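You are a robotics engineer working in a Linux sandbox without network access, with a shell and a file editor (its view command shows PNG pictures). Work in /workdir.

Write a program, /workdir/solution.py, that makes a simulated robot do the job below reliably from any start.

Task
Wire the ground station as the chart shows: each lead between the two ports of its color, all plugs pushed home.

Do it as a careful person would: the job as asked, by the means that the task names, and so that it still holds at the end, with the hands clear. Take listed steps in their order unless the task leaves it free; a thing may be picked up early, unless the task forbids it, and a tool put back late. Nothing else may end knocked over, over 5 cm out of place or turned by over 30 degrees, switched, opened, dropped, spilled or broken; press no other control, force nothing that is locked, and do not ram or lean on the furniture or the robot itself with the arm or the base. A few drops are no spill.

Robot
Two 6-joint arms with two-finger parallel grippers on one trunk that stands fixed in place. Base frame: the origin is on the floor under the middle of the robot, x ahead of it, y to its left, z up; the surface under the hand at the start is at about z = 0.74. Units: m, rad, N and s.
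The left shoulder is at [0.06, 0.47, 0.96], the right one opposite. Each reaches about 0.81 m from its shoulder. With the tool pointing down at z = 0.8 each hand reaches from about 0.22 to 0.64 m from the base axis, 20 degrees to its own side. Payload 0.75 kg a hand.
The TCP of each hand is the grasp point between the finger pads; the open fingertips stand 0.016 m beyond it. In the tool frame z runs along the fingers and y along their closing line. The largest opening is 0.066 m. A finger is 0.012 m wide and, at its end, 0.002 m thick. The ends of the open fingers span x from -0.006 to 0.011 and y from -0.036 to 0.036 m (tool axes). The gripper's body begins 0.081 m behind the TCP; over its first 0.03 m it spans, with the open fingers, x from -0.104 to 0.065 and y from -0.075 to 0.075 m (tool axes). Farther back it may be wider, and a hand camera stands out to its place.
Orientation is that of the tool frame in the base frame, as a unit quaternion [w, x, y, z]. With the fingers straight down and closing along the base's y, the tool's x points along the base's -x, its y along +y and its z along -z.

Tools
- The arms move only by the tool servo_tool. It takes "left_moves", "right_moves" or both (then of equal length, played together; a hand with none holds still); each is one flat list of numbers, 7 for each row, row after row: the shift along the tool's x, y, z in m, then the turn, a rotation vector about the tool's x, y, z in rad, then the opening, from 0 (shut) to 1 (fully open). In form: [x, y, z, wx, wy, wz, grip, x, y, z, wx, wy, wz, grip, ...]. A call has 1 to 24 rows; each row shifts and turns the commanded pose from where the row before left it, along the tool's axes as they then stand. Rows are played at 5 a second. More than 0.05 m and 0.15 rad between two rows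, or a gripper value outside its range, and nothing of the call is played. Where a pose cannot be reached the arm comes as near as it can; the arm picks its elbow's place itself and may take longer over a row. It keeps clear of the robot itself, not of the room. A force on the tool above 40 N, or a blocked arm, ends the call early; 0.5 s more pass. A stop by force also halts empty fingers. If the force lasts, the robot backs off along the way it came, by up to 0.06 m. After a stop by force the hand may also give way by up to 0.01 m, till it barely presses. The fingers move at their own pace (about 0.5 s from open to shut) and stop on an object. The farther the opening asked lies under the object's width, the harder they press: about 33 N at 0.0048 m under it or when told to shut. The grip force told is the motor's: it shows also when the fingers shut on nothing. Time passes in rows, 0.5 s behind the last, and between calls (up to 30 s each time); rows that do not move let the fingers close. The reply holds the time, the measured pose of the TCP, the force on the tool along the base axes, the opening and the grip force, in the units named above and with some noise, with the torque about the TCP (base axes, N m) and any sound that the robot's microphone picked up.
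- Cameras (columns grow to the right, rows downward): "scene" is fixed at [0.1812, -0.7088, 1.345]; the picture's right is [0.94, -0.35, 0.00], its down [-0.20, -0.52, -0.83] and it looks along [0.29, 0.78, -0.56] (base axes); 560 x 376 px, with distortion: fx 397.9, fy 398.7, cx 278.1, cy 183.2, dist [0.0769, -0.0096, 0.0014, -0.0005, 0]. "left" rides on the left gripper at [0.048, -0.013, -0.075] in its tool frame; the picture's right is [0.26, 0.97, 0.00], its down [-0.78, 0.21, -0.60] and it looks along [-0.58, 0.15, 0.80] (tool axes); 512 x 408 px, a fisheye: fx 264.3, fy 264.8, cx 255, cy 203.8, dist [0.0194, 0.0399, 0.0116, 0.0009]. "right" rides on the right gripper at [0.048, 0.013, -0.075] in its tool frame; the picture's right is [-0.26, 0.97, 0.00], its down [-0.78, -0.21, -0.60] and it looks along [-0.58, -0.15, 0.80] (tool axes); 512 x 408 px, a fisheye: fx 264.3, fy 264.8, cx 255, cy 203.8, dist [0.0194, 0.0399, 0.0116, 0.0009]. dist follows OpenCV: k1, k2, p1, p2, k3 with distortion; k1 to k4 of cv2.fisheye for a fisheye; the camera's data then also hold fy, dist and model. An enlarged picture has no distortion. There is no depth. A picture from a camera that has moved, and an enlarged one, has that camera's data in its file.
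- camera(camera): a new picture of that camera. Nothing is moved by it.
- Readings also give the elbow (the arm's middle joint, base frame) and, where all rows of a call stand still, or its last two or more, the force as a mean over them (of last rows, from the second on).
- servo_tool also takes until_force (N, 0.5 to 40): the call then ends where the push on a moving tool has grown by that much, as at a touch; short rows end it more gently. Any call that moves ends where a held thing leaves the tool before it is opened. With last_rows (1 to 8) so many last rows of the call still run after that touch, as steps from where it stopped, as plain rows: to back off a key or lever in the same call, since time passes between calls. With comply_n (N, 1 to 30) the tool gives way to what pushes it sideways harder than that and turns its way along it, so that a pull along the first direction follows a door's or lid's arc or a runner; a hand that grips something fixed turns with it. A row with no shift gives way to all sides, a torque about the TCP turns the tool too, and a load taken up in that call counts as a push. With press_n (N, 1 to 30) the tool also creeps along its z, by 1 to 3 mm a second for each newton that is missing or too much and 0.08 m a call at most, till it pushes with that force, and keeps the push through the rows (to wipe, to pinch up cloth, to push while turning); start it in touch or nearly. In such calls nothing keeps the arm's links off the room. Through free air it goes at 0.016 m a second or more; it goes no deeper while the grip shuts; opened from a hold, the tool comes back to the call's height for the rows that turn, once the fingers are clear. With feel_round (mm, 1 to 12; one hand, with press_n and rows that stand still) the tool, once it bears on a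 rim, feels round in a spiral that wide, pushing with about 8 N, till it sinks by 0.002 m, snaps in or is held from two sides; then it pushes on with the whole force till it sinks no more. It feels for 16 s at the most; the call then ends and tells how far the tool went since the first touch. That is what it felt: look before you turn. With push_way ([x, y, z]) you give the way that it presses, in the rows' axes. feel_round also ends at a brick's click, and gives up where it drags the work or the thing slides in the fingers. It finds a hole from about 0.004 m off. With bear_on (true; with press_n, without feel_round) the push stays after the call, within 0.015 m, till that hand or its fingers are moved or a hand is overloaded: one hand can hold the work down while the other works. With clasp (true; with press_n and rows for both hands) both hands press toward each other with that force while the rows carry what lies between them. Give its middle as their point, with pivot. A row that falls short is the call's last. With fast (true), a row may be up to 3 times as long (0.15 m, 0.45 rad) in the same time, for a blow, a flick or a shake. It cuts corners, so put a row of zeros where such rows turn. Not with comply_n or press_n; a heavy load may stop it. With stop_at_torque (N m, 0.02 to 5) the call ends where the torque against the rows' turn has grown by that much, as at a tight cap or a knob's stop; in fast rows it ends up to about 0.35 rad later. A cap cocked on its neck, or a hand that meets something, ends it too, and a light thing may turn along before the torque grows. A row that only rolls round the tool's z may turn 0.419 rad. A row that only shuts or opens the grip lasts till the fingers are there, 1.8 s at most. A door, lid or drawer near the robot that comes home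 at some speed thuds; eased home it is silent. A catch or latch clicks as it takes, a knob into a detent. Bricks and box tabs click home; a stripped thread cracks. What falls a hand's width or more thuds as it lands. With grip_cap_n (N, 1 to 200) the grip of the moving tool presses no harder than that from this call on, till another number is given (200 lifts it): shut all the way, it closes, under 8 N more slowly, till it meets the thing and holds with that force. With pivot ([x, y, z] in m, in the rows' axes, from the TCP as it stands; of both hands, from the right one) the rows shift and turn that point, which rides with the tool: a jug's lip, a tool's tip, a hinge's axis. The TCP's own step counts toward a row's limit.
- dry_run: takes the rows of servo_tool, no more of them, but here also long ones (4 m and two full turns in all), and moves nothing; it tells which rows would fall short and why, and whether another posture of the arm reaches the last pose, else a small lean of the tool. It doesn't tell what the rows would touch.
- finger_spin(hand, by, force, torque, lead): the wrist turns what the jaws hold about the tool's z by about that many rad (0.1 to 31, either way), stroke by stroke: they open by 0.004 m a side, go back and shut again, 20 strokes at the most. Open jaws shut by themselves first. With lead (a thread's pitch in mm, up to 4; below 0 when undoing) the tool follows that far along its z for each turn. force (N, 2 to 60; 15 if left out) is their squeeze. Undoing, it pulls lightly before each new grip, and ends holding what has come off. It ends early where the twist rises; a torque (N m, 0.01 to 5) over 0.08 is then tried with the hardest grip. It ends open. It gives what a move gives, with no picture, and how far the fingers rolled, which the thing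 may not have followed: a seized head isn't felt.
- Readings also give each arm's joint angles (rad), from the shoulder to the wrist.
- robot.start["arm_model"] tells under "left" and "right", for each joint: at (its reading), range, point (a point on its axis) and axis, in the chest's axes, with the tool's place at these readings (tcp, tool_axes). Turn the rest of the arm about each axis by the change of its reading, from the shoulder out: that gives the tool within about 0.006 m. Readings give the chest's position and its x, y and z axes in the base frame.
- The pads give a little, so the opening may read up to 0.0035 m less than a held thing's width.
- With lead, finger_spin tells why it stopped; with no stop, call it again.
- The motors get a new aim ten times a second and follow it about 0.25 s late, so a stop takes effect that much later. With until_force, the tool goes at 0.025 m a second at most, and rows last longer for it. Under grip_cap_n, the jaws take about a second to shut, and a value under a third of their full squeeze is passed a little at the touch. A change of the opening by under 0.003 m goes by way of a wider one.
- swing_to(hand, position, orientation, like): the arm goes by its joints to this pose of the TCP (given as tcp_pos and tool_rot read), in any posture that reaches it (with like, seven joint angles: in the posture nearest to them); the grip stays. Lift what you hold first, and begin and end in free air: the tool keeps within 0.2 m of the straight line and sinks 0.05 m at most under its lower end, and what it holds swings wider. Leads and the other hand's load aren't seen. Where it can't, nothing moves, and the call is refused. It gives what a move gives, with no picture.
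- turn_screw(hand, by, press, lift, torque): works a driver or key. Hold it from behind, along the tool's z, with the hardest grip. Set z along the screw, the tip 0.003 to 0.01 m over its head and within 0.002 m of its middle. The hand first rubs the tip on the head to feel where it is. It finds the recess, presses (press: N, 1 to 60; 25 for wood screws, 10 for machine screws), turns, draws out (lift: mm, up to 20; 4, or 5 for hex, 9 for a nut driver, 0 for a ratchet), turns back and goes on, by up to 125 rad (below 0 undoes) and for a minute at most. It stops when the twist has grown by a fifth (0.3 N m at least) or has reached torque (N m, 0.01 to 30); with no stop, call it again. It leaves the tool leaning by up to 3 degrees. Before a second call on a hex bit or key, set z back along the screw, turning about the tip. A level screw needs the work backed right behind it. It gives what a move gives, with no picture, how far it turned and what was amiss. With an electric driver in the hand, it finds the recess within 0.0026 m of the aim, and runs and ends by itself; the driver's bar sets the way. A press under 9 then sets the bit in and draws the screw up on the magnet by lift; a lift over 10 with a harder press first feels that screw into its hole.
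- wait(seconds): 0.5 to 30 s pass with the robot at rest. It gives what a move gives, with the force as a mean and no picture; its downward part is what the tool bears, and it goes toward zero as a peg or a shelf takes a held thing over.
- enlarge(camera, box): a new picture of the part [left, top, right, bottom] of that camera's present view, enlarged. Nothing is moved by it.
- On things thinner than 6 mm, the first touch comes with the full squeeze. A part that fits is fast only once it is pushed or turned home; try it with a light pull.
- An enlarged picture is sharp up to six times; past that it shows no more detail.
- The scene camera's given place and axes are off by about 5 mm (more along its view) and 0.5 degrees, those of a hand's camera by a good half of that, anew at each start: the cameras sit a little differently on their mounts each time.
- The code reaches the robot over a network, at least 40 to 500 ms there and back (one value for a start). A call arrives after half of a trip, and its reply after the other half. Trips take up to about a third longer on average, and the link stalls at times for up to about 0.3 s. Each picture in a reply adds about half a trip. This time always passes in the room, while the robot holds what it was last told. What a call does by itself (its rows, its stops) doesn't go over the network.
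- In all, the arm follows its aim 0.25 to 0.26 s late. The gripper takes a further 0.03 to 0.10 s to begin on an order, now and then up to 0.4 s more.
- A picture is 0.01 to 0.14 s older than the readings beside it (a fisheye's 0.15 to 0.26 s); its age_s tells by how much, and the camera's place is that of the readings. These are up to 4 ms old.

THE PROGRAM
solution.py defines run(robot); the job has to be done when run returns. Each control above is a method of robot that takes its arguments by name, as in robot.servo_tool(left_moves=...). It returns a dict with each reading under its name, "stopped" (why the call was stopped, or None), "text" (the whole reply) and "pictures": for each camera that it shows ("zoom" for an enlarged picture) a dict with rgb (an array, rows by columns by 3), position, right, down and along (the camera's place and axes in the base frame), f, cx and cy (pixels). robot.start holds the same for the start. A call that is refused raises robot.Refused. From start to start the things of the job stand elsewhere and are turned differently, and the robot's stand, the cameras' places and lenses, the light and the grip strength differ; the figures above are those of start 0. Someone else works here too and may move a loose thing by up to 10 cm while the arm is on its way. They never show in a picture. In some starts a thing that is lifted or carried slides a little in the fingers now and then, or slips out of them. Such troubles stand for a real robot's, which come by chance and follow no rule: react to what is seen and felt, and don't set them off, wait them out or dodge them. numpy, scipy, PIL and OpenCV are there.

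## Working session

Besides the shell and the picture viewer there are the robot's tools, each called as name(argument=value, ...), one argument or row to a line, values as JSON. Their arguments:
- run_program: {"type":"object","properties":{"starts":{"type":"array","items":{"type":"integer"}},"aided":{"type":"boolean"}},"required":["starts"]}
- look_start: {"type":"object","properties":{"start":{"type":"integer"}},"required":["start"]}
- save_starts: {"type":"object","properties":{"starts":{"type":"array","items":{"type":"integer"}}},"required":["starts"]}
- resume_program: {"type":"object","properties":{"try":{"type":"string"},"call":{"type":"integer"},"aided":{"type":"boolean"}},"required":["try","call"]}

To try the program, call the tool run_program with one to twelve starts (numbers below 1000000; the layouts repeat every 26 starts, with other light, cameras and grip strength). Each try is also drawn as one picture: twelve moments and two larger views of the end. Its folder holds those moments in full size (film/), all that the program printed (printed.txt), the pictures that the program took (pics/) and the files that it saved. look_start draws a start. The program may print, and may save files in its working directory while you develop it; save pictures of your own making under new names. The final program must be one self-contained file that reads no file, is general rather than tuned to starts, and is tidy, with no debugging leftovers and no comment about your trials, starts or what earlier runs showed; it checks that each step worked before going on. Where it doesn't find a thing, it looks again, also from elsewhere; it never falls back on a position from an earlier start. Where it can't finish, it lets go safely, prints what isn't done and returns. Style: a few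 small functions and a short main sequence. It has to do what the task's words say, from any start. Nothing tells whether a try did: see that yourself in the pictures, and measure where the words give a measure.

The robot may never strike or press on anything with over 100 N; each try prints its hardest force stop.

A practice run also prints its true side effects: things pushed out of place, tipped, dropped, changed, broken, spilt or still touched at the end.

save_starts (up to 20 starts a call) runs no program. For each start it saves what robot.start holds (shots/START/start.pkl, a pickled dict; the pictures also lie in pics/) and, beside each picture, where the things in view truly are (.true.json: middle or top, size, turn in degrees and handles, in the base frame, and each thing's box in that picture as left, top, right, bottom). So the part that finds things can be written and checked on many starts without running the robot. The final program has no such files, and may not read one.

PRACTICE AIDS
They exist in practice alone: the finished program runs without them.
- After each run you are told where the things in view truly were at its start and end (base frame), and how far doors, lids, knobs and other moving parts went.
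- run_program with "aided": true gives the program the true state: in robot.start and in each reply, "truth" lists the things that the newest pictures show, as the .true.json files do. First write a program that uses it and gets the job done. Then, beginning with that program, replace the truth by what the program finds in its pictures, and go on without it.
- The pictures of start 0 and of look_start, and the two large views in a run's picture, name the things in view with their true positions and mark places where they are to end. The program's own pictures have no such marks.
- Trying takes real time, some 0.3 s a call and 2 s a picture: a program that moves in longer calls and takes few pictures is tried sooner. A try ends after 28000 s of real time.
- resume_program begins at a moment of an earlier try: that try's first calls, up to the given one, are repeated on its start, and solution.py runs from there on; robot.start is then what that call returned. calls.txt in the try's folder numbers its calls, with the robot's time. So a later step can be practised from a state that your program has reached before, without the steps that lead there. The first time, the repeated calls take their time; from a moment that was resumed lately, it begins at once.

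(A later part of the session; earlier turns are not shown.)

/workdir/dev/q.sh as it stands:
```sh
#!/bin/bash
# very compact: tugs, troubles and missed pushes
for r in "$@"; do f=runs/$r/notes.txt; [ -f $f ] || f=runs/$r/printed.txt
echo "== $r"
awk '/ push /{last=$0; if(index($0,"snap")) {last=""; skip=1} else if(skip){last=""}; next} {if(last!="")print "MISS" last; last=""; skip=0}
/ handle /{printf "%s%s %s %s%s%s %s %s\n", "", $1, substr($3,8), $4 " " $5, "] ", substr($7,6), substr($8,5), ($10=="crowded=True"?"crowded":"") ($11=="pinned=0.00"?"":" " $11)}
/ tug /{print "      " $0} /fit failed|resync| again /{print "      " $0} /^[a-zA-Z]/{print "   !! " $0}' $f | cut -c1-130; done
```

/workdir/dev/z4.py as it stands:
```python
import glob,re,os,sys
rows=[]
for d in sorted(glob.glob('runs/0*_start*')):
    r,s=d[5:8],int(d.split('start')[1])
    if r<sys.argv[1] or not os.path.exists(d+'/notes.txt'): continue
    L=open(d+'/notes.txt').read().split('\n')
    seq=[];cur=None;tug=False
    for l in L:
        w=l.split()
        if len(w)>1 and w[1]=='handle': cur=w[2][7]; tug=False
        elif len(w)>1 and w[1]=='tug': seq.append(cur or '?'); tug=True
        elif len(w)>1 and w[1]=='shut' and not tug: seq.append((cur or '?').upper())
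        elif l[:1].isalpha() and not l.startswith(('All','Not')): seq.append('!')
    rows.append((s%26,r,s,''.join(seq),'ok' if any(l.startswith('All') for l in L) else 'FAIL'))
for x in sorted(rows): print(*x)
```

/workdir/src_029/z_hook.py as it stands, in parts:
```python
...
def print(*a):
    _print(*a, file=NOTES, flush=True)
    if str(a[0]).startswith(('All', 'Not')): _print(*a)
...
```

run_program(
  starts=[178,189,163,33,59,188,214,192,182,194,196,205],
  aided=true,
)

```text
start 178: the program ran to its end; ended at 3071 s after 2555 calls; force stops 0; side effects: none; picture: runs/031_start178/film.png
truly, at the start (base frame, m): red lead middle [0.426, -0.017, 0.744]; red plug middle [0.488, 0.221, 0.746], turned 168.0 degrees; red plug middle [0.381, -0.257, 0.746], turned 175.0 degrees; blue lead middle [0.35, 0.108, 0.743]; blue plug middle [0.301, 0.349, 0.746], turned -172.0 degrees; blue plug middle [0.389, -0.134, 0.746], turned -174.0 degrees; yellow lead middle [0.437, 0.013, 0.743]; yellow plug middle [0.439, 0.262, 0.746], turned 177.0 degrees; yellow plug middle [0.443, -0.233, 0.746], turned 178.0 degrees; green lead middle [0.331, 0.175, 0.743]; green plug middle [0.331, 0.423, 0.746], turned -178.0 degrees; green plug middle [0.344, -0.073, 0.746], turned -172.0 degrees; blue stick end middle [0.395, 0.465, 0.759], turned -90.0 degrees; blue stick end middle [0.445, 0.465, 0.759], turned -90.0 degrees; peg block middle [0.42, 0.465, 0.747], turned -90.0 degrees; stick gimbal middle [0.38, 0.535, 0.762], turned -90.0 degrees
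truly, at the end (base frame, m): red lead middle [0.405, 0.203, 0.756]; red plug middle [0.517, 0.32, 0.78], turned 90.0 degrees; red plug middle [0.517, 0.165, 0.78], turned -90.0 degrees; blue lead middle [0.415, -0.005, 0.755]; blue plug middle [0.517, 0.105, 0.78], turned 91.0 degrees; blue plug middle [0.517, -0.16, 0.78], turned -88.0 degrees; yellow lead middle [0.412, 0.144, 0.756]; yellow plug middle [0.519, 0.26, 0.78], turned 91.0 degrees; yellow plug middle [0.519, 0.01, 0.78], turned -88.0 degrees; green lead middle [0.358, -0.013, 0.756]; green plug middle [0.519, -0.05, 0.78], turned 89.0 degrees; green plug middle [0.377, -0.052, 0.746], turned -10.0 degrees; blue stick end middle [0.395, 0.465, 0.759], turned -90.0 degrees; peg block middle [0.42, 0.465, 0.747], turned -90.0 degrees; blue stick end middle [0.445, 0.465, 0.759], turned -90.0 degrees; stick gimbal middle [0.38, 0.535, 0.762], turned -90.0 degrees
Not pushed home: MONITOR AV

start 189: the program ran to its end; ended at 1490 s after 1357 calls; force stops 0; side effects: none; picture: runs/031_start189/film.png
truly, at the start (base frame, m): red lead middle [0.454, 0.036, 0.743]; red plug middle [0.491, 0.275, 0.746], turned -175.0 degrees; red plug middle [0.394, -0.201, 0.746], turned 173.0 degrees; blue lead middle [0.379, 0.113, 0.743]; blue plug middle [0.345, 0.359, 0.746], turned -173.0 degrees; blue plug middle [0.419, -0.132, 0.746], turned -172.0 degrees; yellow lead middle [0.456, -0.026, 0.744]; yellow plug middle [0.415, 0.22, 0.746], turned -170.0 degrees; yellow plug middle [0.487, -0.274, 0.746], turned -171.0 degrees; green lead middle [0.273, 0.095, 0.743]; green plug middle [0.272, 0.345, 0.746], turned -180.0 degrees; green plug middle [0.274, -0.155, 0.746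], turned -180.0 degrees; blue stick end middle [0.395, 0.415, 0.759], turned -90.0 degrees; blue stick end middle [0.445, 0.415, 0.759], turned -90.0 degrees; peg block middle [0.42, 0.415, 0.747], turned -90.0 degrees; wiring chart middle [0.713, 0.037, 0.923], turned -95.0 degrees
truly, at the end (base frame, m): red lead middle [0.404, 0.212, 0.758]; red plug middle [0.517, 0.27, 0.78], turned 90.0 degrees; red plug middle [0.517, 0.115, 0.78], turned -90.0 degrees; blue lead middle [0.405, -0.076, 0.756]; blue plug middle [0.516, 0.055, 0.779], turned 95.0 degrees; blue plug middle [0.517, -0.21, 0.78], turned -89.0 degrees; yellow lead middle [0.419, 0.086, 0.761]; yellow plug middle [0.519, 0.21, 0.78], turned 90.0 degrees; yellow plug middle [0.519, -0.04, 0.78], turned 90.0 degrees; green lead middle [0.392, -0.184, 0.759]; green plug middle [0.519, -0.1, 0.78], turned 89.0 degrees; green plug middle [0.519, -0.27, 0.78], turned -90.0 degrees; blue stick end middle [0.395, 0.415, 0.759], turned -90.0 degrees; peg block middle [0.42, 0.415, 0.747], turned -90.0 degrees; blue stick end middle [0.445, 0.415, 0.759], turned -90.0 degrees; stick gimbal middle [0.38, 0.485, 0.762], turned -90.0 degrees
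All eight plugs are home.

start 163: the program ran to its end; ended at 1746 s after 1263 calls; force stops 0; side effects: none; picture: runs/031_start163/film.png
truly, at the start (base frame, m): red lead middle [0.454, 0.037, 0.743]; red plug middle [0.491, 0.275, 0.746], turned -175.0 degrees; red plug middle [0.394, -0.201, 0.746], turned 173.0 degrees; blue lead middle [0.378, 0.114, 0.743]; blue plug middle [0.345, 0.359, 0.746], turned -173.0 degrees; blue plug middle [0.419, -0.131, 0.746], turned -172.0 degrees; yellow lead middle [0.456, -0.026, 0.744]; yellow plug middle [0.415, 0.22, 0.746], turned -170.0 degrees; yellow plug middle [0.487, -0.274, 0.746], turned -171.0 degrees; green lead middle [0.273, 0.095, 0.743]; green plug middle [0.272, 0.345, 0.746], turned -180.0 degrees; green plug middle [0.274, -0.155, 0.746], turned -180.0 degrees; wiring chart middle [0.713, 0.037, 0.923], turned -95.0 degrees
truly, at the end (base frame, m): red lead middle [0.435, 0.131, 0.761]; red plug middle [0.517, 0.27, 0.78], turned 91.0 degrees; red plug middle [0.517, 0.115, 0.78], turned -88.0 degrees; blue lead middle [0.438, -0.03, 0.766]; blue plug middle [0.517, 0.056, 0.78], turned -91.0 degrees; blue plug middle [0.517, -0.21, 0.78], turned -89.0 degrees; yellow lead middle [0.412, 0.057, 0.757]; yellow plug middle [0.519, 0.21, 0.78], turned 91.0 degrees; yellow plug middle [0.519, -0.04, 0.78], turned -87.0 degrees; green lead middle [0.393, -0.182, 0.757]; green plug middle [0.519, -0.1, 0.78], turned 91.0 degrees; green plug middle [0.519, -0.27, 0.78], turned -89.0 degrees; blue stick end middle [0.395, 0.415, 0.759], turned -90.0 degrees; peg block middle [0.42, 0.415, 0.747], turned -90.0 degrees; blue stick end middle [0.445, 0.415, 0.759],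 turned -90.0 degrees; stick gimbal middle [0.38, 0.485, 0.762], turned -90.0 degrees
All eight plugs are home.

start 33: the program ran to its end; ended at 1423 s after 1166 calls; force stops 0; side effects: none; picture: runs/031_start33/film.png
truly, at the start (base frame, m): red lead middle [0.454, 0.036, 0.743]; red plug middle [0.491, 0.275, 0.746], turned -175.0 degrees; red plug middle [0.394, -0.201, 0.746], turned 173.0 degrees; blue lead middle [0.379, 0.113, 0.743]; blue plug middle [0.345, 0.359, 0.746], turned -173.0 degrees; blue plug middle [0.419, -0.132, 0.746], turned -172.0 degrees; yellow lead middle [0.456, -0.026, 0.744]; yellow plug middle [0.415, 0.22, 0.746], turned -170.0 degrees; yellow plug middle [0.487, -0.274, 0.746], turned -171.0 degrees; green lead middle [0.273, 0.095, 0.743]; green plug middle [0.272, 0.345, 0.746], turned -180.0 degrees; green plug middle [0.274, -0.155, 0.746], turned -180.0 degrees; blue stick end middle [0.395, 0.415, 0.759], turned -90.0 degrees; blue stick end middle [0.445, 0.415, 0.759], turned -90.0 degrees; peg block middle [0.42, 0.415, 0.747], turned -90.0 degrees; wiring chart middle [0.713, 0.037, 0.923], turned -95.0 degrees
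truly, at the end (base frame, m): red lead middle [0.417, 0.144, 0.759]; red plug middle [0.516, 0.27, 0.78], turned 91.0 degrees; red plug middle [0.516, 0.115, 0.78], turned -88.0 degrees; blue lead middle [0.409, -0.081, 0.756]; blue plug middle [0.517, 0.055, 0.78], turned 89.0 degrees; blue plug middle [0.517, -0.21, 0.78], turned -88.0 degrees; yellow lead middle [0.463, 0.084, 0.763]; yellow plug middle [0.519, 0.21, 0.78], turned 89.0 degrees; yellow plug middle [0.519, -0.04, 0.78], turned 93.0 degrees; green lead middle [0.392, -0.184, 0.758]; green plug middle [0.519, -0.1, 0.78], turned 90.0 degrees; green plug middle [0.519, -0.27, 0.78], turned -90.0 degrees; blue stick end middle [0.395, 0.415, 0.759], turned -90.0 degrees; peg block middle [0.42, 0.415, 0.747], turned -90.0 degrees; blue stick end middle [0.445, 0.415, 0.759], turned -90.0 degrees; stick gimbal middle [0.38, 0.485, 0.762], turned -90.0 degrees
All eight plugs are home.

start 59: the program ran to its end; ended at 1854 s after 1779 calls; force stops 1, the hardest at 427 N; side effects: none; picture: runs/031_start59/film.png
truly, at the start (base frame, m): red lead middle [0.454, 0.037, 0.743]; red plug middle [0.491, 0.275, 0.746], turned -175.0 degrees; red plug middle [0.394, -0.201, 0.746], turned 173.0 degrees; blue lead middle [0.378, 0.114, 0.743]; blue plug middle [0.345, 0.359, 0.746], turned -173.0 degrees; blue plug middle [0.419, -0.131, 0.746], turned -172.0 degrees; yellow lead middle [0.456, -0.026, 0.744]; yellow plug middle [0.415, 0.22, 0.746], turned -170.0 degrees; yellow plug middle [0.487, -0.274, 0.746], turned -171.0 degrees; green lead middle [0.273, 0.095, 0.743]; green plug middle [0.272, 0.345, 0.746], turned -180.0 degrees; green plug middle [0.274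, -0.155, 0.746], turned -180.0 degrees; wiring chart middle [0.713, 0.037, 0.923], turned -95.0 degrees
truly, at the end (base frame, m): red lead middle [0.394, 0.219, 0.766]; red plug middle [0.516, 0.27, 0.78], turned 90.0 degrees; red plug middle [0.516, 0.116, 0.779], turned -90.0 degrees; blue lead middle [0.486, -0.036, 0.757]; blue plug middle [0.517, 0.055, 0.78], turned 89.0 degrees; blue plug middle [0.516, -0.209, 0.78], turned -90.0 degrees; yellow lead middle [0.472, 0.091, 0.764]; yellow plug middle [0.519, 0.21, 0.78], turned 89.0 degrees; green lead middle [0.392, -0.184, 0.759]; green plug middle [0.519, -0.1, 0.78], turned 88.0 degrees; green plug middle [0.519, -0.27, 0.78], turned -89.0 degrees; blue stick end middle [0.395, 0.415, 0.759], turned -90.0 degrees; peg block middle [0.42, 0.415, 0.747], turned -90.0 degrees; blue stick end middle [0.445, 0.415, 0.759], turned -90.0 degrees; stick gimbal middle [0.38, 0.485, 0.762], turned -90.0 degrees; stick gimbal middle [0.465, 0.485, 0.762], turned -90.0 degrees
All eight plugs are home.

start 188: the program ran to its end; ended at 1268 s after 1142 calls; force stops 0; side effects: none; picture: runs/031_start188/film.png
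truly, at the start (base frame, m): red lead middle [0.427, 0.108, 0.743]; red plug middle [0.481, 0.35, 0.746], turned 167.0 degrees; red plug middle [0.372, -0.133, 0.746], turned 167.0 degrees; blue lead middle [0.346, 0.107, 0.743]; blue plug middle [0.362, 0.354, 0.746], turned 177.0 degrees; blue plug middle [0.332, -0.14, 0.746], turned 177.0 degrees; yellow lead middle [0.442, -0.004, 0.743]; yellow plug middle [0.498, 0.24, 0.746], turned 167.0 degrees; yellow plug middle [0.384, -0.247, 0.746], turned 167.0 degrees; green lead middle [0.277, 0.079, 0.743]; green plug middle [0.281, 0.329, 0.746], turned 179.0 degrees; green plug middle [0.272, -0.171, 0.746], turned 179.0 degrees; blue stick end middle [0.395, 0.465, 0.759], turned -90.0 degrees; blue stick end middle [0.445, 0.465, 0.759], turned -90.0 degrees; peg block middle [0.42, 0.465, 0.747], turned -90.0 degrees
truly, at the end (base frame, m): red lead middle [0.401, 0.224, 0.764]; red plug middle [0.517, 0.32, 0.78], turned -92.0 degrees; red plug middle [0.517, 0.165, 0.78], turned -91.0 degrees; blue lead middle [0.405, -0.03, 0.757]; blue plug middle [0.517, 0.105, 0.78], turned 90.0 degrees; blue plug middle [0.517, -0.16, 0.78], turned -89.0 degrees; yellow lead middle [0.411, 0.162, 0.758]; yellow plug middle [0.519, 0.26, 0.78], turned 92.0 degrees; green lead middle [0.392, -0.134, 0.758]; green plug middle [0.519, -0.05, 0.78], turned 86.0 degrees; green plug middle [0.519, -0.22, 0.78], turned -88.0 degrees; blue stick end middle [0.395, 0.465, 0.759], turned -90.0 degrees; peg block middle [0.42, 0.465, 0.747], turned -90.0 degrees; blue stick end middle [0.445, 0.465, 0.759], turned -90.0 degrees; stick gimbal middle [0.38, 0.535, 0.762], turned -90.0 degrees; stick gimbal middle [0.465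, 0.535, 0.762], turned -90.0 degrees
All eight plugs are home.

start 214: the program ran to its end; ended at 1142 s after 1062 calls; force stops 0; side effects: none; picture: runs/031_start214/film.png
truly, at the start (base frame, m): red lead middle [0.427, 0.108, 0.743]; red plug middle [0.481, 0.35, 0.746], turned 167.0 degrees; red plug middle [0.372, -0.133, 0.746], turned 167.0 degrees; blue lead middle [0.346, 0.107, 0.743]; blue plug middle [0.361, 0.354, 0.746], turned 177.0 degrees; blue plug middle [0.332, -0.14, 0.746], turned 177.0 degrees; yellow lead middle [0.442, -0.004, 0.743]; yellow plug middle [0.498, 0.24, 0.746], turned 167.0 degrees; yellow plug middle [0.384, -0.247, 0.746], turned 167.0 degrees; green lead middle [0.277, 0.079, 0.743]; green plug middle [0.281, 0.329, 0.746], turned 179.0 degrees; green plug middle [0.272, -0.171, 0.746], turned 179.0 degrees; blue stick end middle [0.445, 0.465, 0.759], turned -90.0 degrees; blue stick end middle [0.395, 0.465, 0.759], turned -90.0 degrees; peg block middle [0.42, 0.465, 0.747], turned -90.0 degrees; stick gimbal middle [0.38, 0.535, 0.762], turned -90.0 degrees
truly, at the end (base frame, m): red lead middle [0.418, 0.195, 0.766]; red plug middle [0.517, 0.32, 0.78], turned -89.0 degrees; red plug middle [0.517, 0.165, 0.78], turned 90.0 degrees; blue lead middle [0.41, -0.009, 0.756]; blue plug middle [0.517, 0.105, 0.78], turned 90.0 degrees; blue plug middle [0.517, -0.16, 0.78], turned -88.0 degrees; yellow lead middle [0.43, 0.139, 0.757]; yellow plug middle [0.519, 0.26, 0.78], turned 92.0 degrees; yellow plug middle [0.519, 0.01, 0.78], turned -89.0 degrees; green lead middle [0.392, -0.134, 0.758]; green plug middle [0.519, -0.05, 0.78], turned 90.0 degrees; green plug middle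 [0.519, -0.22, 0.78], turned -89.0 degrees; blue stick end middle [0.395, 0.465, 0.759], turned -90.0 degrees; peg block middle [0.42, 0.465, 0.747], turned -90.0 degrees; blue stick end middle [0.445, 0.465, 0.759], turned -90.0 degrees; stick gimbal middle [0.38, 0.535, 0.762], turned -90.0 degrees
All eight plugs are home.

start 192: the program ran to its end; ended at 1176 s after 1167 calls; force stops 1, the hardest at 40 N; side effects: none; picture: runs/031_start192/film.png
truly, at the start (base frame, m): red lead middle [0.493, 0.016, 0.743]; red plug middle [0.522, 0.262, 0.746], turned 173.0 degrees; red plug middle [0.464, -0.23, 0.746], turned 173.0 degrees; blue lead middle [0.385, 0.132, 0.743]; blue plug middle [0.439, 0.373, 0.746], turned 168.0 degrees; blue plug middle [0.333, -0.111, 0.746], turned 168.0 degrees; yellow lead middle [0.389, 0.112, 0.744]; yellow plug middle [0.348, 0.358, 0.746], turned -171.0 degrees; yellow plug middle [0.427, -0.135, 0.746], turned -171.0 degrees; green lead middle [0.247, 0.003, 0.743]; green plug middle [0.249, 0.253, 0.746], turned 180.0 degrees; green plug middle [0.245, -0.247, 0.746], turned 180.0 degrees
truly, at the end (base frame, m): red lead middle [0.406, 0.2, 0.757]; red plug middle [0.517, 0.32, 0.78], turned 92.0 degrees; red plug middle [0.517, 0.165, 0.78], turned -90.0 degrees; blue lead middle [0.413, -0.009, 0.756]; blue plug middle [0.517, 0.105, 0.78], turned 88.0 degrees; blue plug middle [0.517, -0.16, 0.78], turned -87.0 degrees; yellow lead middle [0.4, 0.137, 0.758]; yellow plug middle [0.519, 0.26, 0.78], turned 90.0 degrees; yellow plug middle [0.519, 0.01, 0.78], turned -91.0 degrees; green lead middle [0.392, -0.134, 0.758]; green plug middle [0.519, -0.05, 0.78], turned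 89.0 degrees; green plug middle [0.519, -0.22, 0.78], turned -88.0 degrees; blue stick end middle [0.395, 0.465, 0.759], turned -90.0 degrees; peg block middle [0.42, 0.465, 0.747], turned -90.0 degrees; blue stick end middle [0.445, 0.465, 0.759], turned -90.0 degrees; stick gimbal middle [0.38, 0.535, 0.762], turned -90.0 degrees
All eight plugs are home.

start 182: the program ran to its end; ended at 1744 s after 1328 calls; force stops 0; side effects: none; picture: runs/031_start182/film.png
truly, at the start (base frame, m): red lead middle [0.43, 0.129, 0.744]; red plug middle [0.488, 0.363, 0.746], turned 177.0 degrees; red plug middle [0.369, -0.104, 0.746], turned 178.0 degrees; blue lead middle [0.315, -0.03, 0.743]; blue plug middle [0.33, 0.217, 0.746], turned 177.0 degrees; blue plug middle [0.303, -0.278, 0.746], turned 177.0 degrees; yellow lead middle [0.439, -0.002, 0.743]; yellow plug middle [0.418, 0.247, 0.746], turned -179.0 degrees; yellow plug middle [0.458, -0.251, 0.746], turned -176.0 degrees; green lead middle [0.284, 0.059, 0.743]; green plug middle [0.311, 0.307, 0.746], turned 174.0 degrees; green plug middle [0.256, -0.19, 0.746], turned 174.0 degrees; blue stick end middle [0.395, 0.415, 0.759], turned -90.0 degrees; blue stick end middle [0.445, 0.415, 0.759], turned -90.0 degrees; peg block middle [0.42, 0.415, 0.747], turned -90.0 degrees; wiring chart middle [0.706, 0.128, 0.923], turned -89.0 degrees
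truly, at the end (base frame, m): red lead middle [0.397, 0.195, 0.754]; red plug middle [0.517, 0.27, 0.78], turned 91.0 degrees; red plug middle [0.517, 0.115, 0.78], turned -90.0 degrees; blue lead middle [0.404, -0.076, 0.757]; blue plug middle [0.517, 0.055, 0.78], turned 92.0 degrees; blue plug middle [0.517, -0.21, 0.78], turned -88.0 degrees; yellow lead middle [0.402, 0.083, 0.76]; yellow plug middle [0.519, 0.21, 0.78], turned 90.0 degrees; yellow plug middle [0.519, -0.04, 0.78], turned 91.0 degrees; green lead middle [0.392, -0.184, 0.758]; green plug middle [0.519, -0.1, 0.78], turned 90.0 degrees; green plug middle [0.519, -0.27, 0.78], turned -90.0 degrees; blue stick end middle [0.395, 0.415, 0.759], turned -90.0 degrees; peg block middle [0.42, 0.415, 0.747], turned -90.0 degrees; blue stick end middle [0.445, 0.415, 0.759], turned -90.0 degrees; stick gimbal middle [0.38, 0.485, 0.762], turned -90.0 degrees
All eight plugs are home.

start 194: the program ran to its end; ended at 1797 s after 1324 calls; force stops 0; side effects: none; picture: runs/031_start194/film.png
truly, at the start (base frame, m): red lead middle [0.433, 0.111, 0.743]; red plug middle [0.374, 0.352, 0.746], turned -172.0 degrees; red plug middle [0.507, -0.127, 0.746], turned -165.0 degrees; blue lead middle [0.386, -0.001, 0.743]; blue plug middle [0.46, 0.219, 0.746], turned 136.0 degrees; blue plug middle [0.36, -0.244, 0.746], turned 166.0 degrees; yellow lead middle [0.429, 0.023, 0.743]; yellow plug middle [0.405, 0.27, 0.746], turned 167.0 degrees; yellow plug middle [0.465, -0.224, 0.746], turned -173.0 degrees; green lead middle [0.315, -0.009, 0.743]; green plug middle [0.343, 0.24, 0.746], turned 174.0 degrees; green plug middle [0.287, -0.257, 0.746], turned 174.0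 degrees; blue stick end middle [0.395, 0.415, 0.759], turned -90.0 degrees; blue stick end middle [0.445, 0.415, 0.759], turned -90.0 degrees; peg block middle [0.42, 0.415, 0.747], turned -90.0 degrees; stick gimbal middle [0.38, 0.485, 0.762], turned -90.0 degrees
truly, at the end (base frame, m): red lead middle [0.401, 0.161, 0.757]; red plug middle [0.517, 0.27, 0.78], turned 92.0 degrees; red plug middle [0.517, 0.115, 0.78], turned 88.0 degrees; blue lead middle [0.406, -0.075, 0.756]; blue plug middle [0.517, 0.055, 0.78], turned 89.0 degrees; blue plug middle [0.517, -0.21, 0.78], turned -89.0 degrees; yellow lead middle [0.4, 0.086, 0.758]; yellow plug middle [0.519, 0.21, 0.78], turned 91.0 degrees; yellow plug middle [0.519, -0.04, 0.78], turned -88.0 degrees; green lead middle [0.392, -0.182, 0.758]; green plug middle [0.519, -0.1, 0.78], turned 91.0 degrees; green plug middle [0.519, -0.27, 0.78], turned -89.0 degrees; blue stick end middle [0.395, 0.415, 0.759], turned -90.0 degrees; peg block middle [0.42, 0.415, 0.747], turned -90.0 degrees; blue stick end middle [0.445, 0.415, 0.759], turned -90.0 degrees; stick gimbal middle [0.38, 0.485, 0.762], turned -90.0 degrees
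All eight plugs are home.

start 196: the program ran to its end; ended at 1346 s after 1366 calls; force stops 0; side effects: none; picture: runs/031_start196/film.png
truly, at the start (base frame, m): red lead middle [0.417, -0.08, 0.744]; red plug middle [0.467, 0.161, 0.746], turned 170.0 degrees; red plug middle [0.369, -0.321, 0.746], turned 172.0 degrees; blue lead middle [0.428, -0.156, 0.744]; blue plug middle [0.485, 0.083, 0.746], turned 169.0 degrees; blue plug middle [0.368, -0.394, 0.746], turned 168.0 degrees; yellow lead middle [0.436, -0.116, 0.743]; yellow plug middle [0.406, 0.132, 0.746], turned -177.0 degrees; yellow plug middle [0.456, -0.365, 0.746], turned -176.0 degrees; green lead middle [0.296, -0.055, 0.743]; green plug middle [0.308, 0.194, 0.746], turned 177.0 degrees; green plug middle [0.285, -0.305, 0.746], turned 177.0 degrees; blue stick end middle [0.395, 0.315, 0.759], turned -90.0 degrees; blue stick end middle [0.445, 0.315, 0.759], turned -90.0 degrees; peg block middle [0.42, 0.315, 0.747], turned -90.0 degrees; wiring chart middle [0.707, 0.034, 0.923], turned -89.0 degrees
truly, at the end (base frame, m): red lead middle [0.404, 0.054, 0.758]; red plug middle [0.517, 0.17, 0.78], turned 92.0 degrees; red plug middle [0.517, 0.015, 0.78], turned -93.0 degrees; blue lead middle [0.424, -0.141, 0.764]; blue plug middle [0.517, -0.045, 0.78], turned 96.0 degrees; blue plug middle [0.517, -0.31, 0.78], turned -89.0 degrees; yellow lead middle [0.4, -0.012, 0.758]; yellow plug middle [0.519, 0.11, 0.78], turned 90.0 degrees; yellow plug middle [0.519, -0.14, 0.78], turned -89.0 degrees; green lead middle [0.394, -0.283, 0.756]; green plug middle [0.519, -0.2, 0.78], turned 92.0 degrees; green plug middle [0.519, -0.37, 0.78], turned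 -89.0 degrees; blue stick end middle [0.395, 0.315, 0.759], turned -90.0 degrees; stick gimbal middle [0.38, 0.385, 0.762], turned -90.0 degrees; peg block middle [0.42, 0.315, 0.747], turned -90.0 degrees; blue stick end middle [0.445, 0.315, 0.759], turned -90.0 degrees
All eight plugs are home.

start 205: the program ran to its end; ended at 1179 s after 1001 calls; force stops 0; side effects: none; picture: runs/031_start205/film.png
truly, at the start (base frame, m): red lead middle [0.371, 0.013, 0.743]; red plug middle [0.389, 0.26, 0.746], turned 176.0 degrees; red plug middle [0.353, -0.234, 0.746], turned 176.0 degrees; blue lead middle [0.41, 0.064, 0.743]; blue plug middle [0.425, 0.311, 0.746], turned 177.0 degrees; blue plug middle [0.398, -0.183, 0.746], turned 177.0 degrees; yellow lead middle [0.47, -0.028, 0.743]; yellow plug middle [0.444, 0.22, 0.746], turned -174.0 degrees; yellow plug middle [0.494, -0.277, 0.746], turned -174.0 degrees; green lead middle [0.309, 0.071, 0.743]; green plug middle [0.352, 0.318, 0.746], turned 170.0 degrees; green plug middle [0.265, -0.175, 0.746], turned 170.0 degrees; blue stick end middle [0.395, 0.415, 0.759], turned -90.0 degrees; blue stick end middle [0.445, 0.415, 0.759], turned -90.0 degrees; peg block middle [0.42, 0.415, 0.747], turned -90.0 degrees; wiring chart middle [0.697, 0.064, 0.923], turned -83.0 degrees
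truly, at the end (base frame, m): red lead middle [0.393, 0.179, 0.758]; red plug middle [0.516, 0.27, 0.78], turned 88.0 degrees; red plug middle [0.517, 0.115, 0.78], turned -91.0 degrees; blue lead middle [0.405, -0.078, 0.757]; blue plug middle [0.517, 0.055, 0.779], turned 96.0 degrees; blue plug middle [0.517, -0.21, 0.78], turned -88.0 degrees; yellow lead middle [0.4, 0.089, 0.757]; yellow plug middle [0.519, 0.21, 0.78], turned 93.0 degrees; yellow plug middle [0.519, -0.04, 0.78], turned -89.0 degrees; green lead middle [0.392, -0.183, 0.758]; green plug middle [0.519, -0.1, 0.78], turned 88.0 degrees; green plug middle [0.519, -0.27, 0.78], turned -90.0 degrees; blue stick end middle [0.395, 0.415, 0.759], turned -90.0 degrees; peg block middle [0.42, 0.415, 0.747], turned -90.0 degrees; blue stick end middle [0.445, 0.415, 0.759], turned -90.0 degrees; stick gimbal middle [0.38, 0.485, 0.762], turned -90.0 degrees
All eight plugs are home.
```

```bash
cd /workdir; python3 dev/z4.py 031; dev/q.sh 031_start59; grep -n -i "stop" runs/031_start59/calls.txt | head; dev/q.sh 031_start192 | grep -B3 -A1 '!!'
```

```text
0 031 182 rR!!yyYYr!!rRBBGG ok
6 031 188 yrYrRrR!RyYBBGG ok
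6 031 214 yrYrRy!yYRBBGG ok
7 031 33 rRrrRY!BYyyYBGG ok
7 031 59 rRrrRBY!!YyyYb!b!!b!!bBGG ok
7 031 163 rY!YRrrRGGbbBB ok
7 031 189 rRrrR!r!YYr!BRbbbBGG ok
10 031 192 r!rRRBBYyYg!gGG ok
12 031 194 RrRBB!bByyYyYGgG ok
14 031 196 BbBRYyYRGGb!b!b!B ok
22 031 178 YYBBg!grRrRg!g!g!g!g!g!Gg!gg!ggGggg FAIL
23 031 205 YYBBRRgGgG ok
== 031_start59
101 red at=[0.476 0.274] RECEIVERDC None 
       101 tug arm=left at=[0.473 0.228 0.746] angles=[67.4 0.0 30.0] end=[0.390 0.200 0.747] room=26.00
155 red at=[0.396 0.275] RECEIVERDC left 
179 red at=[0.396 0.275] RECEIVERDC left 
203 red at=[0.396 0.275] RECEIVERDC left 
278 red at=[0.399 -0.187] POWERA None 
       278 tug arm=left at=[0.428 0.137 0.746] angles=[71.5 0.0 30.0] end=[0.360 0.240 0.747] room=26.00
339 red at=[0.404 -0.087] POWERA left  pinned=0.14
       339 tug arm=left at=[0.327 0.105 0.746] angles=[-78.2 -0.0 30.0] end=[0.390 0.240 0.747] room=26.00
398 red at=[0.366 0.037] POWERA left 
477 blue at=[0.412 -0.143] MONITORDC right 
557 yellow at=[0.316 0.182] RECEIVERAV left 
       582   fit failed q=0.50
   !! the yellow plug is not in the fingers
   !! the left arm did not get through: stopped in row 3 (left hand): the force on the tool passed its limit at 427 N (the reading
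633 yellow at=[0.379 0.267] RECEIVERAV left 
713 yellow at=[0.453 -0.150] RECORDERIN None crowded
       713 tug arm=right at=[0.467 -0.107 0.746] angles=[60.6 0.0 30.0] end=[0.390 -0.000 0.747] room=26.00
793 yellow at=[0.355 -0.065] RECORDERIN None 
       793 tug arm=right at=[0.415 -0.051 0.746] angles=[17.9 0.0 30.0] end=[0.420 0.080 0.747] room=26.00
872 yellow at=[0.335 0.031] RECORDERIN left 
959 blue at=[0.305 0.178] POWERB None 
       959 tug arm=left at=[0.342 0.148 0.746] angles=[106.0 0.0 30.0] end=[0.330 0.080 0.746] room=26.00
   !! the left arm did not get through: out of reach
1028 blue at=[0.305 0.177] POWERB None 
      1028 tug arm=left at=[0.357 0.133 0.746] angles=[-77.9 0.0 30.0] end=[0.360 0.040 0.746] room=26.00
1114 blue at=[0.300 0.174] POWERB left 
   !! the left arm did not get through: out of reach
1174 blue at=[0.300 0.173] POWERB left 
   !! the left arm did not get through: out of reach
1234 blue at=[0.300 0.174] POWERB left 
      1234 tug arm=left at=[0.387 0.086 0.746] angles=[-77.2 0.0 30.0] end=[0.390 -0.000 0.746] room=26.00
1316 blue at=[0.304 0.155] POWERB left 
   !! the left arm did not get through: out of reach
1376 blue at=[0.304 0.154] POWERB left 
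   !! the left arm did not get through: out of reach
1436 blue at=[0.304 0.155] POWERB left 
      1436 tug arm=left at=[0.363 0.122 0.746] angles=[-19.0 0.0 30.0] end=[0.360 0.040 0.746] room=26.00
1517 blue at=[0.292 0.066] POWERB left 
1594 green at=[0.273 -0.166] MONITORAV right 
1680 green at=[0.265 0.115] RECORDEROUT right 
   !! All eight plugs are home.
== 031_start192
101 red at=[0.532 0.262] RECEIVERDC None 
       101 tug arm=right at=[0.486 0.048 0.746] angles=[61.2 -0.0 30.0] end=[0.300 0.040 0.747] room=26.00
   !! the fingers missed the red lead
150 red at=[0.532 0.262] RECEIVERDC None 
--
719 yellow at=[0.425 -0.053] RECORDERIN left 
803 green at=[0.235 -0.248] MONITORAV None 
       803 tug arm=right at=[0.238 -0.201 0.746] angles=[117.6 0.0 30.0] end=[0.300 -0.160 0.746] room=26.00
   !! the right arm did not get through: stopped in row 1 (right hand): the force on the tool passed its limit at 40 N (the readin
888 green at=[0.246 -0.253] MONITORAV None 
       888 tug arm=right at=[0.225 -0.180 0.746] angles=[136.0 0.0 30.0] end=[0.300 -0.120 0.746] room=26.00
976 green at=[0.313 -0.201] MONITORAV right 
1054 green at=[0.263 0.152] RECORDEROUT right 
   !! All eight plugs are home.
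```

```bash
cd /workdir && awk '$1>=557 && $1<=612 || /^[a-z]/' runs/031_start59/notes.txt | head -40 | cut -c1-600; sed -n 555,612p runs/031_start59/calls.txt | cut -c1-260; ls runs/031_start59
```

```text
 557 plugs seen=5 free=5
 557 handle colour=yellow at=[0.316 0.182 0.746] port=RECEIVERAV arm=left bold=False crowded=False pinned=0.00 near=red
 563   fit q=0.84 tool=[3.4 -5.4 -30.5] yaw_pitch=[14.0 1.9] w=28.80 true=([0.322, 0.191, 0.746], -149.0, 90)
 569   fit q=0.85 tool=[-0.6 -0.0 -16.0] yaw_pitch=[9.2 -0.6] w=28.80 true=([0.322, 0.191, 0.746], -149.0, 90)
 574   down at=[-0.3 1.1 3.0] turn=[0.2 0.2 -0.3] F=[-2.4 2.6 4.3]
 575   down at=[-0.3 1.1 3.0] turn=[0.1 0.3 -0.3] F=[-3.2 3.7 7.7]
 576   down at=[-0.4 1.0 2.9] turn=[0.2 0.3 -0.3] F=[-3.6 4.1 9.5]
 579  shut at=[-1.1 1.1 3.1] slant=-10.00 w=11.80
 582   fit failed q=0.50
the yellow plug is not in the fingers
the left arm did not get through: stopped in row 3 (left hand): the force on the tool passed its limit at 427 N (the readings are from after the stop); the commanded pose is now the measured one
 592   fit q=0.91 tool=[19.9 4.7 -35.4] yaw_pitch=[1.2 2.7] w=66.10 true=([0.516, 0.27, 0.78], 88.0, 90)
 592 seated port=RECEIVERDC off=[2.1 -0.4 1.0]
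 592 label score=0.94 rise=[0.0 0.2 -0.6]
 597   fit q=0.89 tool=[16.3 3.7 -33.7] yaw_pitch=[0.6 7.1] w=66.10 true=([0.516, 0.116, 0.779], -90.0, 93)
 597 seated port=POWERA off=[-2.9 0.0 1.3]
 597 label score=0.91 rise=[0.0 0.2 -0.4]
 605   fit q=0.87 tool=[11.9 -3.5 -34.9] yaw_pitch=[-7.4 1.4] w=65.80 true=([0.516, -0.209, 0.78], -93.0, 90)
 605 seated port=MONITORDC off=[-3.9 -0.6 0.4]
 605 label score=0.93 rise=[0.0 -0.4 -0.8]
the left arm did not get through: out of reach
the left arm did not get through: out of reach
the left arm did not get through: out of reach
the left arm did not get through: out of reach
the left arm did not get through: out of reach
555 558.1 s servo_tool
556 559.3 s servo_tool
557 561.3 s servo_tool
558 566.2 s servo_tool
559 567.0 s servo_tool
560 567.1 s camera
561 568.4 s servo_tool
562 569.2 s servo_tool
563 569.3 s enlarge
564 570.6 s servo_tool
565 571.5 s servo_tool
566 572.5 s servo_tool
567 573.3 s servo_tool
568 574.1 s servo_tool
569 574.2 s enlarge
570 575.1 s servo_tool
571 576.0 s servo_tool
572 577.0 s servo_tool
573 578.0 s servo_tool
574 578.8 s servo_tool
575 579.6 s servo_tool
576 580.4 s servo_tool
577 581.2 s servo_tool
578 582.5 s servo_tool
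579 583.2 s servo_tool
580 584.5 s servo_tool
581 585.3 s servo_tool
582 585.4 s enlarge
583 586.6 s servo_tool
584 587.6 s servo_tool
585 588.6 s servo_tool
586 589.9 s servo_tool
587 590.9 s servo_tool
588 595.9 s servo_tool
589 597.7 s servo_tool
590 599.1 s servo_tool
591 599.9 s servo_tool
592 600.0 s enlarge
593 601.1 s servo_tool
594 602.7 s servo_tool
595 604.1 s servo_tool
596 604.9 s servo_tool
597 605.0 s enlarge
598 606.1 s servo_tool
599 607.0 s servo_tool
600 608.4 s servo_tool
601 610.2 s servo_tool
602 612.2 s servo_tool
603 613.6 s servo_tool
604 614.4 s servo_tool
605 614.5 s enlarge
606 615.6 s servo_tool
607 616.4 s servo_tool
608 617.8 s servo_tool
609 619.6 s servo_tool
610 620.6 s servo_tool
611 621.5 s servo_tool
612 621.6 s camera
calls.txt
film
film.png
log.pkl
notes.txt
pics
printed.txt
solution.py
```

```bash
cd /workdir && python3 dev/show.py 4 460 031_start59 540 625
```

```text
(no output)
```

View /workdir/v/g.png

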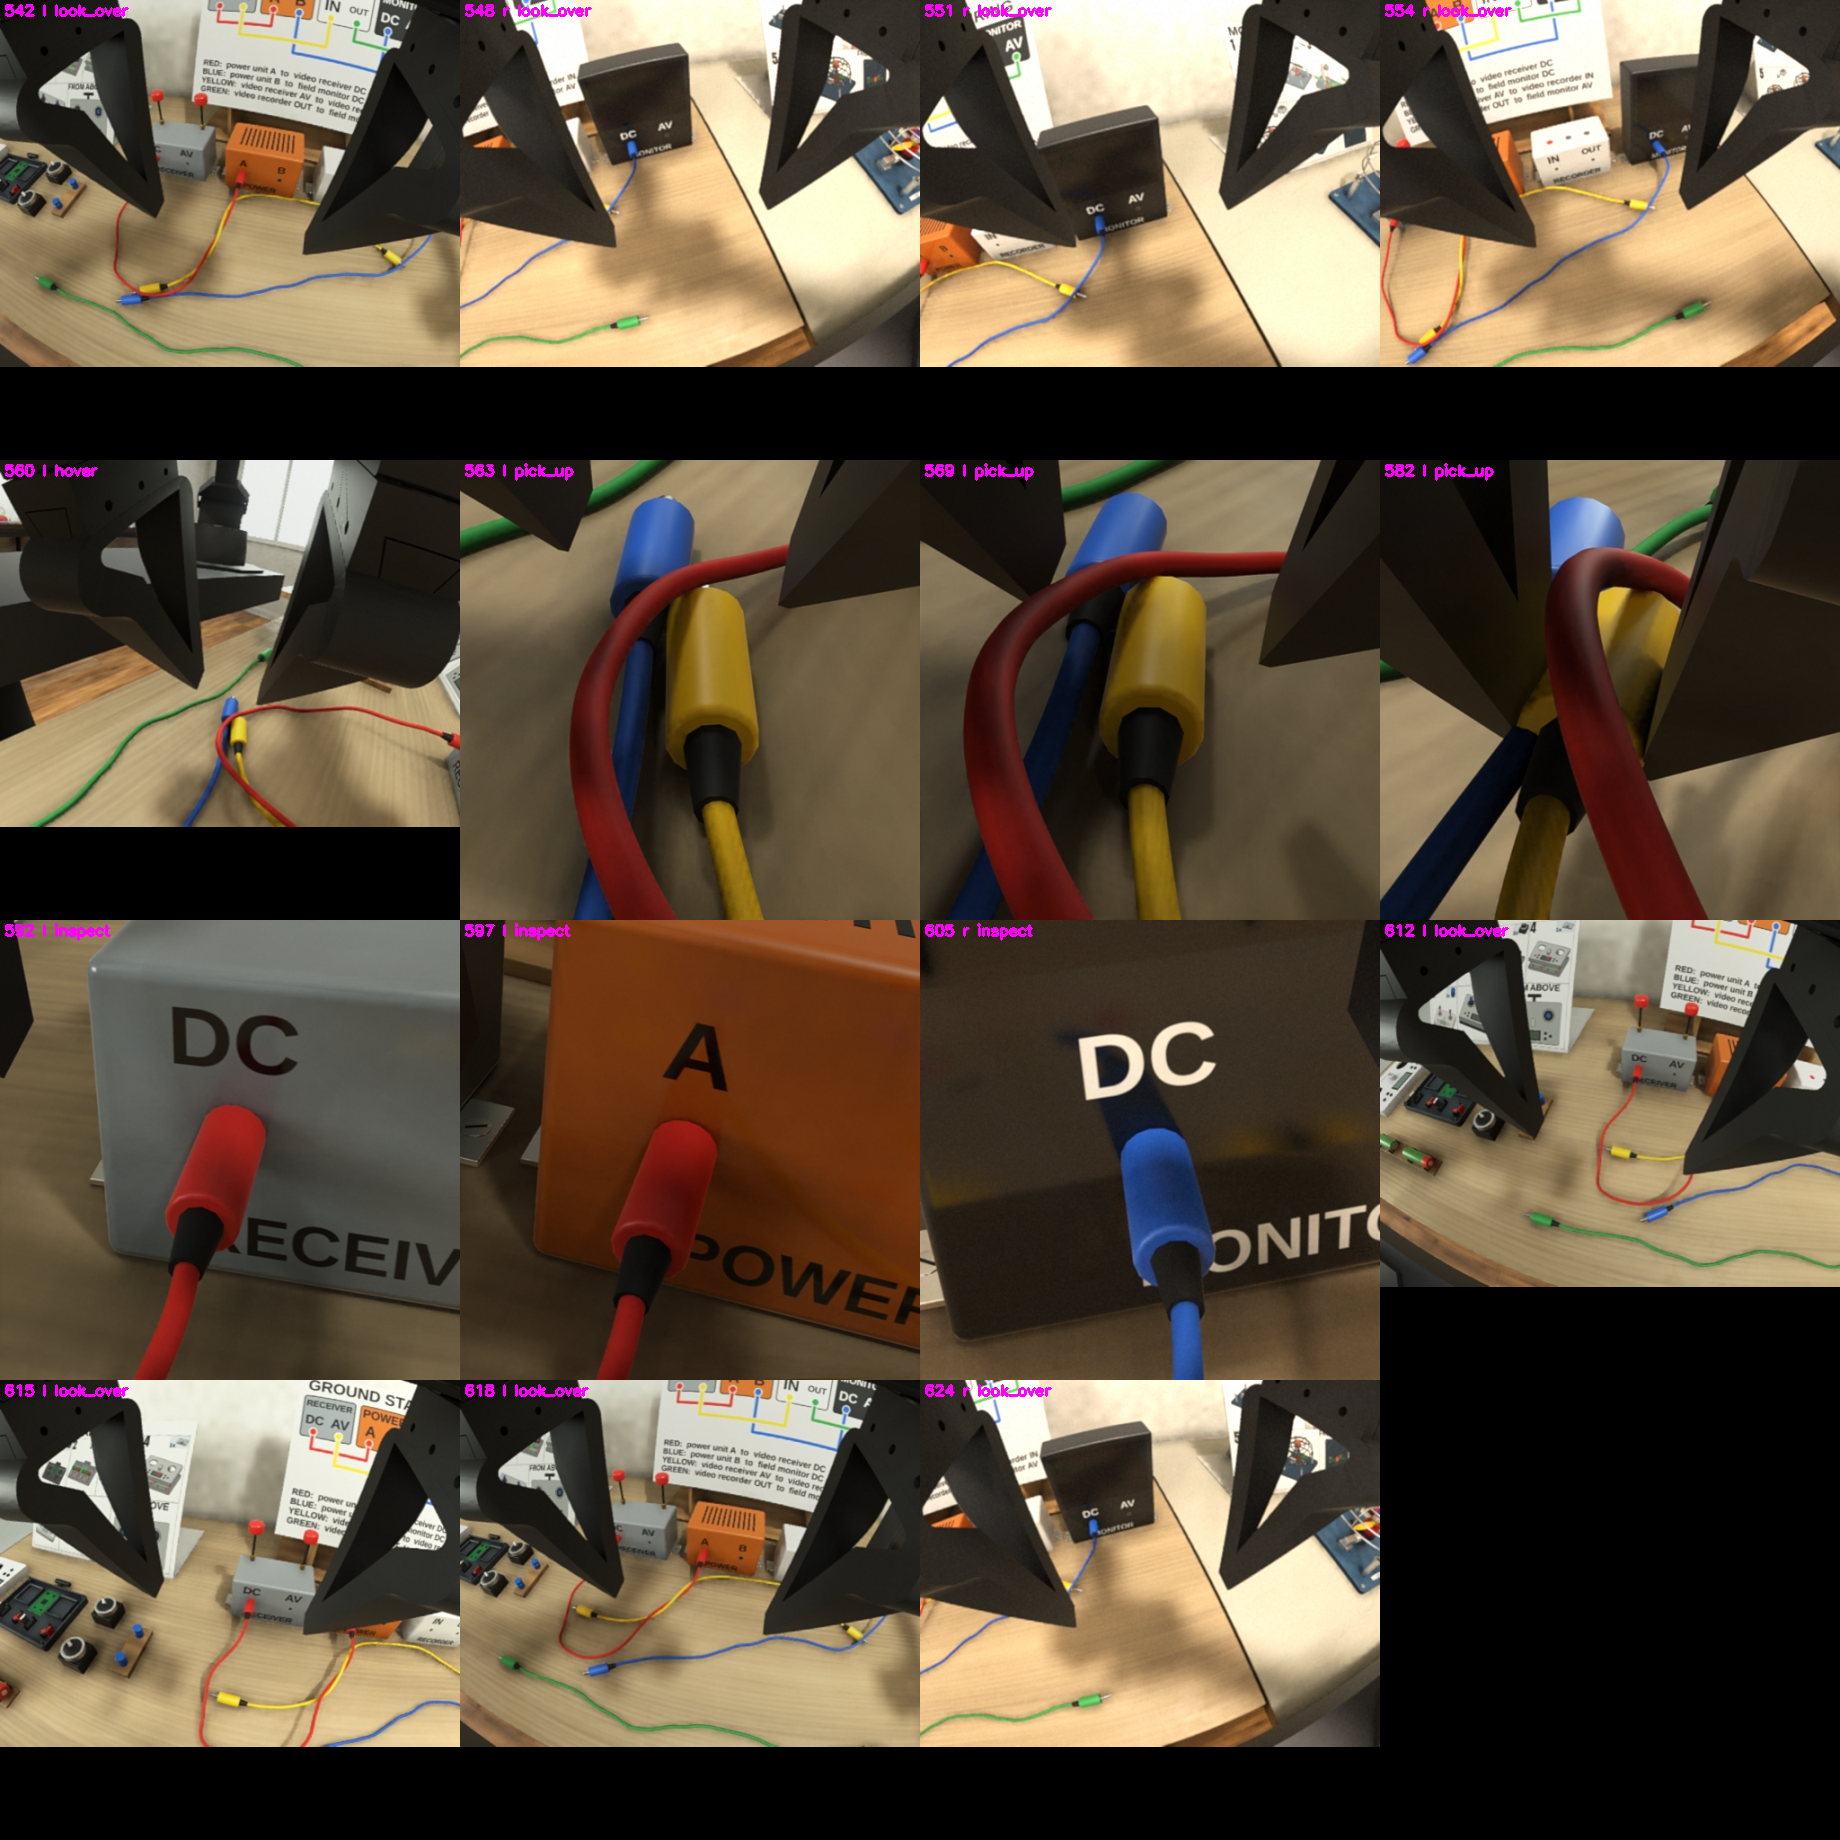

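```bash
cd /workdir && grep -h -o "passed its limit at [0-9]* N" runs/*/notes.txt runs/*/printed.txt | sort | uniq -c | sort -k6 -n; cp solution.py /tmp/sol_031.py; cat > solution.py <<'E'
def run(robot):
    print(robot.start["text"])
    robot.camera(camera="left")
    robot.enlarge(camera="scene", box=[150, 80, 350, 230])
E
```

```text
     16 passed its limit at 40 N
      5 passed its limit at 42 N
      2 passed its limit at 43 N
      1 passed its limit at 45 N
      2 passed its limit at 47 N
      1 passed its limit at 49 N
      1 passed its limit at 50 N
      1 passed its limit at 427 N
```

resume_program(
  try="031_start59",
  call=584,
  aided=true,
)

```text
start 59: the program ran to its end; ended at 588 s after 2 calls; force stops 1, the hardest at 427 N; side effects: none; picture: runs/032_start59/film.png
truly, at the start (base frame, m): red lead middle [0.454, 0.037, 0.743]; red plug middle [0.491, 0.275, 0.746], turned -175.0 degrees; red plug middle [0.394, -0.201, 0.746], turned 173.0 degrees; blue lead middle [0.378, 0.114, 0.743]; blue plug middle [0.345, 0.359, 0.746], turned -173.0 degrees; blue plug middle [0.419, -0.131, 0.746], turned -172.0 degrees; yellow lead middle [0.456, -0.026, 0.744]; yellow plug middle [0.415, 0.22, 0.746], turned -170.0 degrees; yellow plug middle [0.487, -0.274, 0.746], turned -171.0 degrees; green lead middle [0.273, 0.095, 0.743]; green plug middle [0.272, 0.345, 0.746], turned -180.0 degrees; green plug middle [0.274, -0.155, 0.746], turned -180.0 degrees; wiring chart middle [0.713, 0.037, 0.923], turned -95.0 degrees
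truly, at the end (base frame, m): red lead middle [0.395, 0.221, 0.763]; red plug middle [0.516, 0.27, 0.78], turned 88.0 degrees; red plug middle [0.516, 0.116, 0.779], turned -90.0 degrees; blue lead middle [0.405, -0.02, 0.749]; blue plug middle [0.314, 0.207, 0.746], turned -146.0 degrees; blue plug middle [0.516, -0.209, 0.78], turned -93.0 degrees; yellow lead middle [0.467, 0.064, 0.752]; yellow plug middle [0.39, 0.272, 0.746], turned 177.0 degrees; green lead middle [0.273, 0.095, 0.743]; green plug middle [0.272, 0.345, 0.746], turned -180.0 degrees; green plug middle [0.274, -0.155, 0.746], turned -180.0 degrees; blue stick end middle [0.395, 0.415, 0.759], turned -90.0 degrees; peg block middle [0.42, 0.415, 0.747], turned -90.0 degrees; blue stick end middle [0.445, 0.415, 0.759], turned -90.0 degrees; stick gimbal middle [0.38, 0.485, 0.762], turned -90.0 degrees; stick gimbal middle [0.465, 0.485, 0.762], turned -90.0 degrees
time: 587.6
left_tcp_pos: [0.3128, 0.1648, 0.7845]
left_tool_rot: [-0.136, 0.8, -0.531, -0.243]
left_wrist_force: [-0.9, 0.2, -0.4]
left_ft_torque: [-0.04, -0.02, 0.01]
left_width: 0.0
left_finger_force: 25.9
left_joint angles: [0.925, 0.798, 0.0, 1.389, -0.091, 1.511, 2.925]
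left_elbow: [0.2139, 0.2652, 1.1269]
right_tcp_pos: [0.2889, -0.2998, 0.97]
right_tool_rot: [-0.001, -0.002, 1.0, 0.003]
right_wrist_force: [-0.6, 0.5, -0.6]
right_ft_torque: [-0.03, 0.0, 0.03]
right_width: 0.0658
right_finger_force: 0.2
right_joint angles: [0.637, -0.194, 0.0, 2.091, 0.005, 1.243, 0.632]
right_elbow: [0.0611, -0.4689, 1.266]
left joints allow a turn about the tool's z of: [5.934, 0.0]
chest position: [-0.0001, 0.0, 0.9601]
chest axes: [[1.0, 0.0, 0.0], [0.0, 1.0, 0.0], [0.0, 0.0, 1.0]]
heard: thud
stops so far: 1, the hardest at 427 N
stopped in row 3 (left hand): the force on the tool passed its limit at 427 N (the readings are from after the stop); the commanded pose is now the measured one
```

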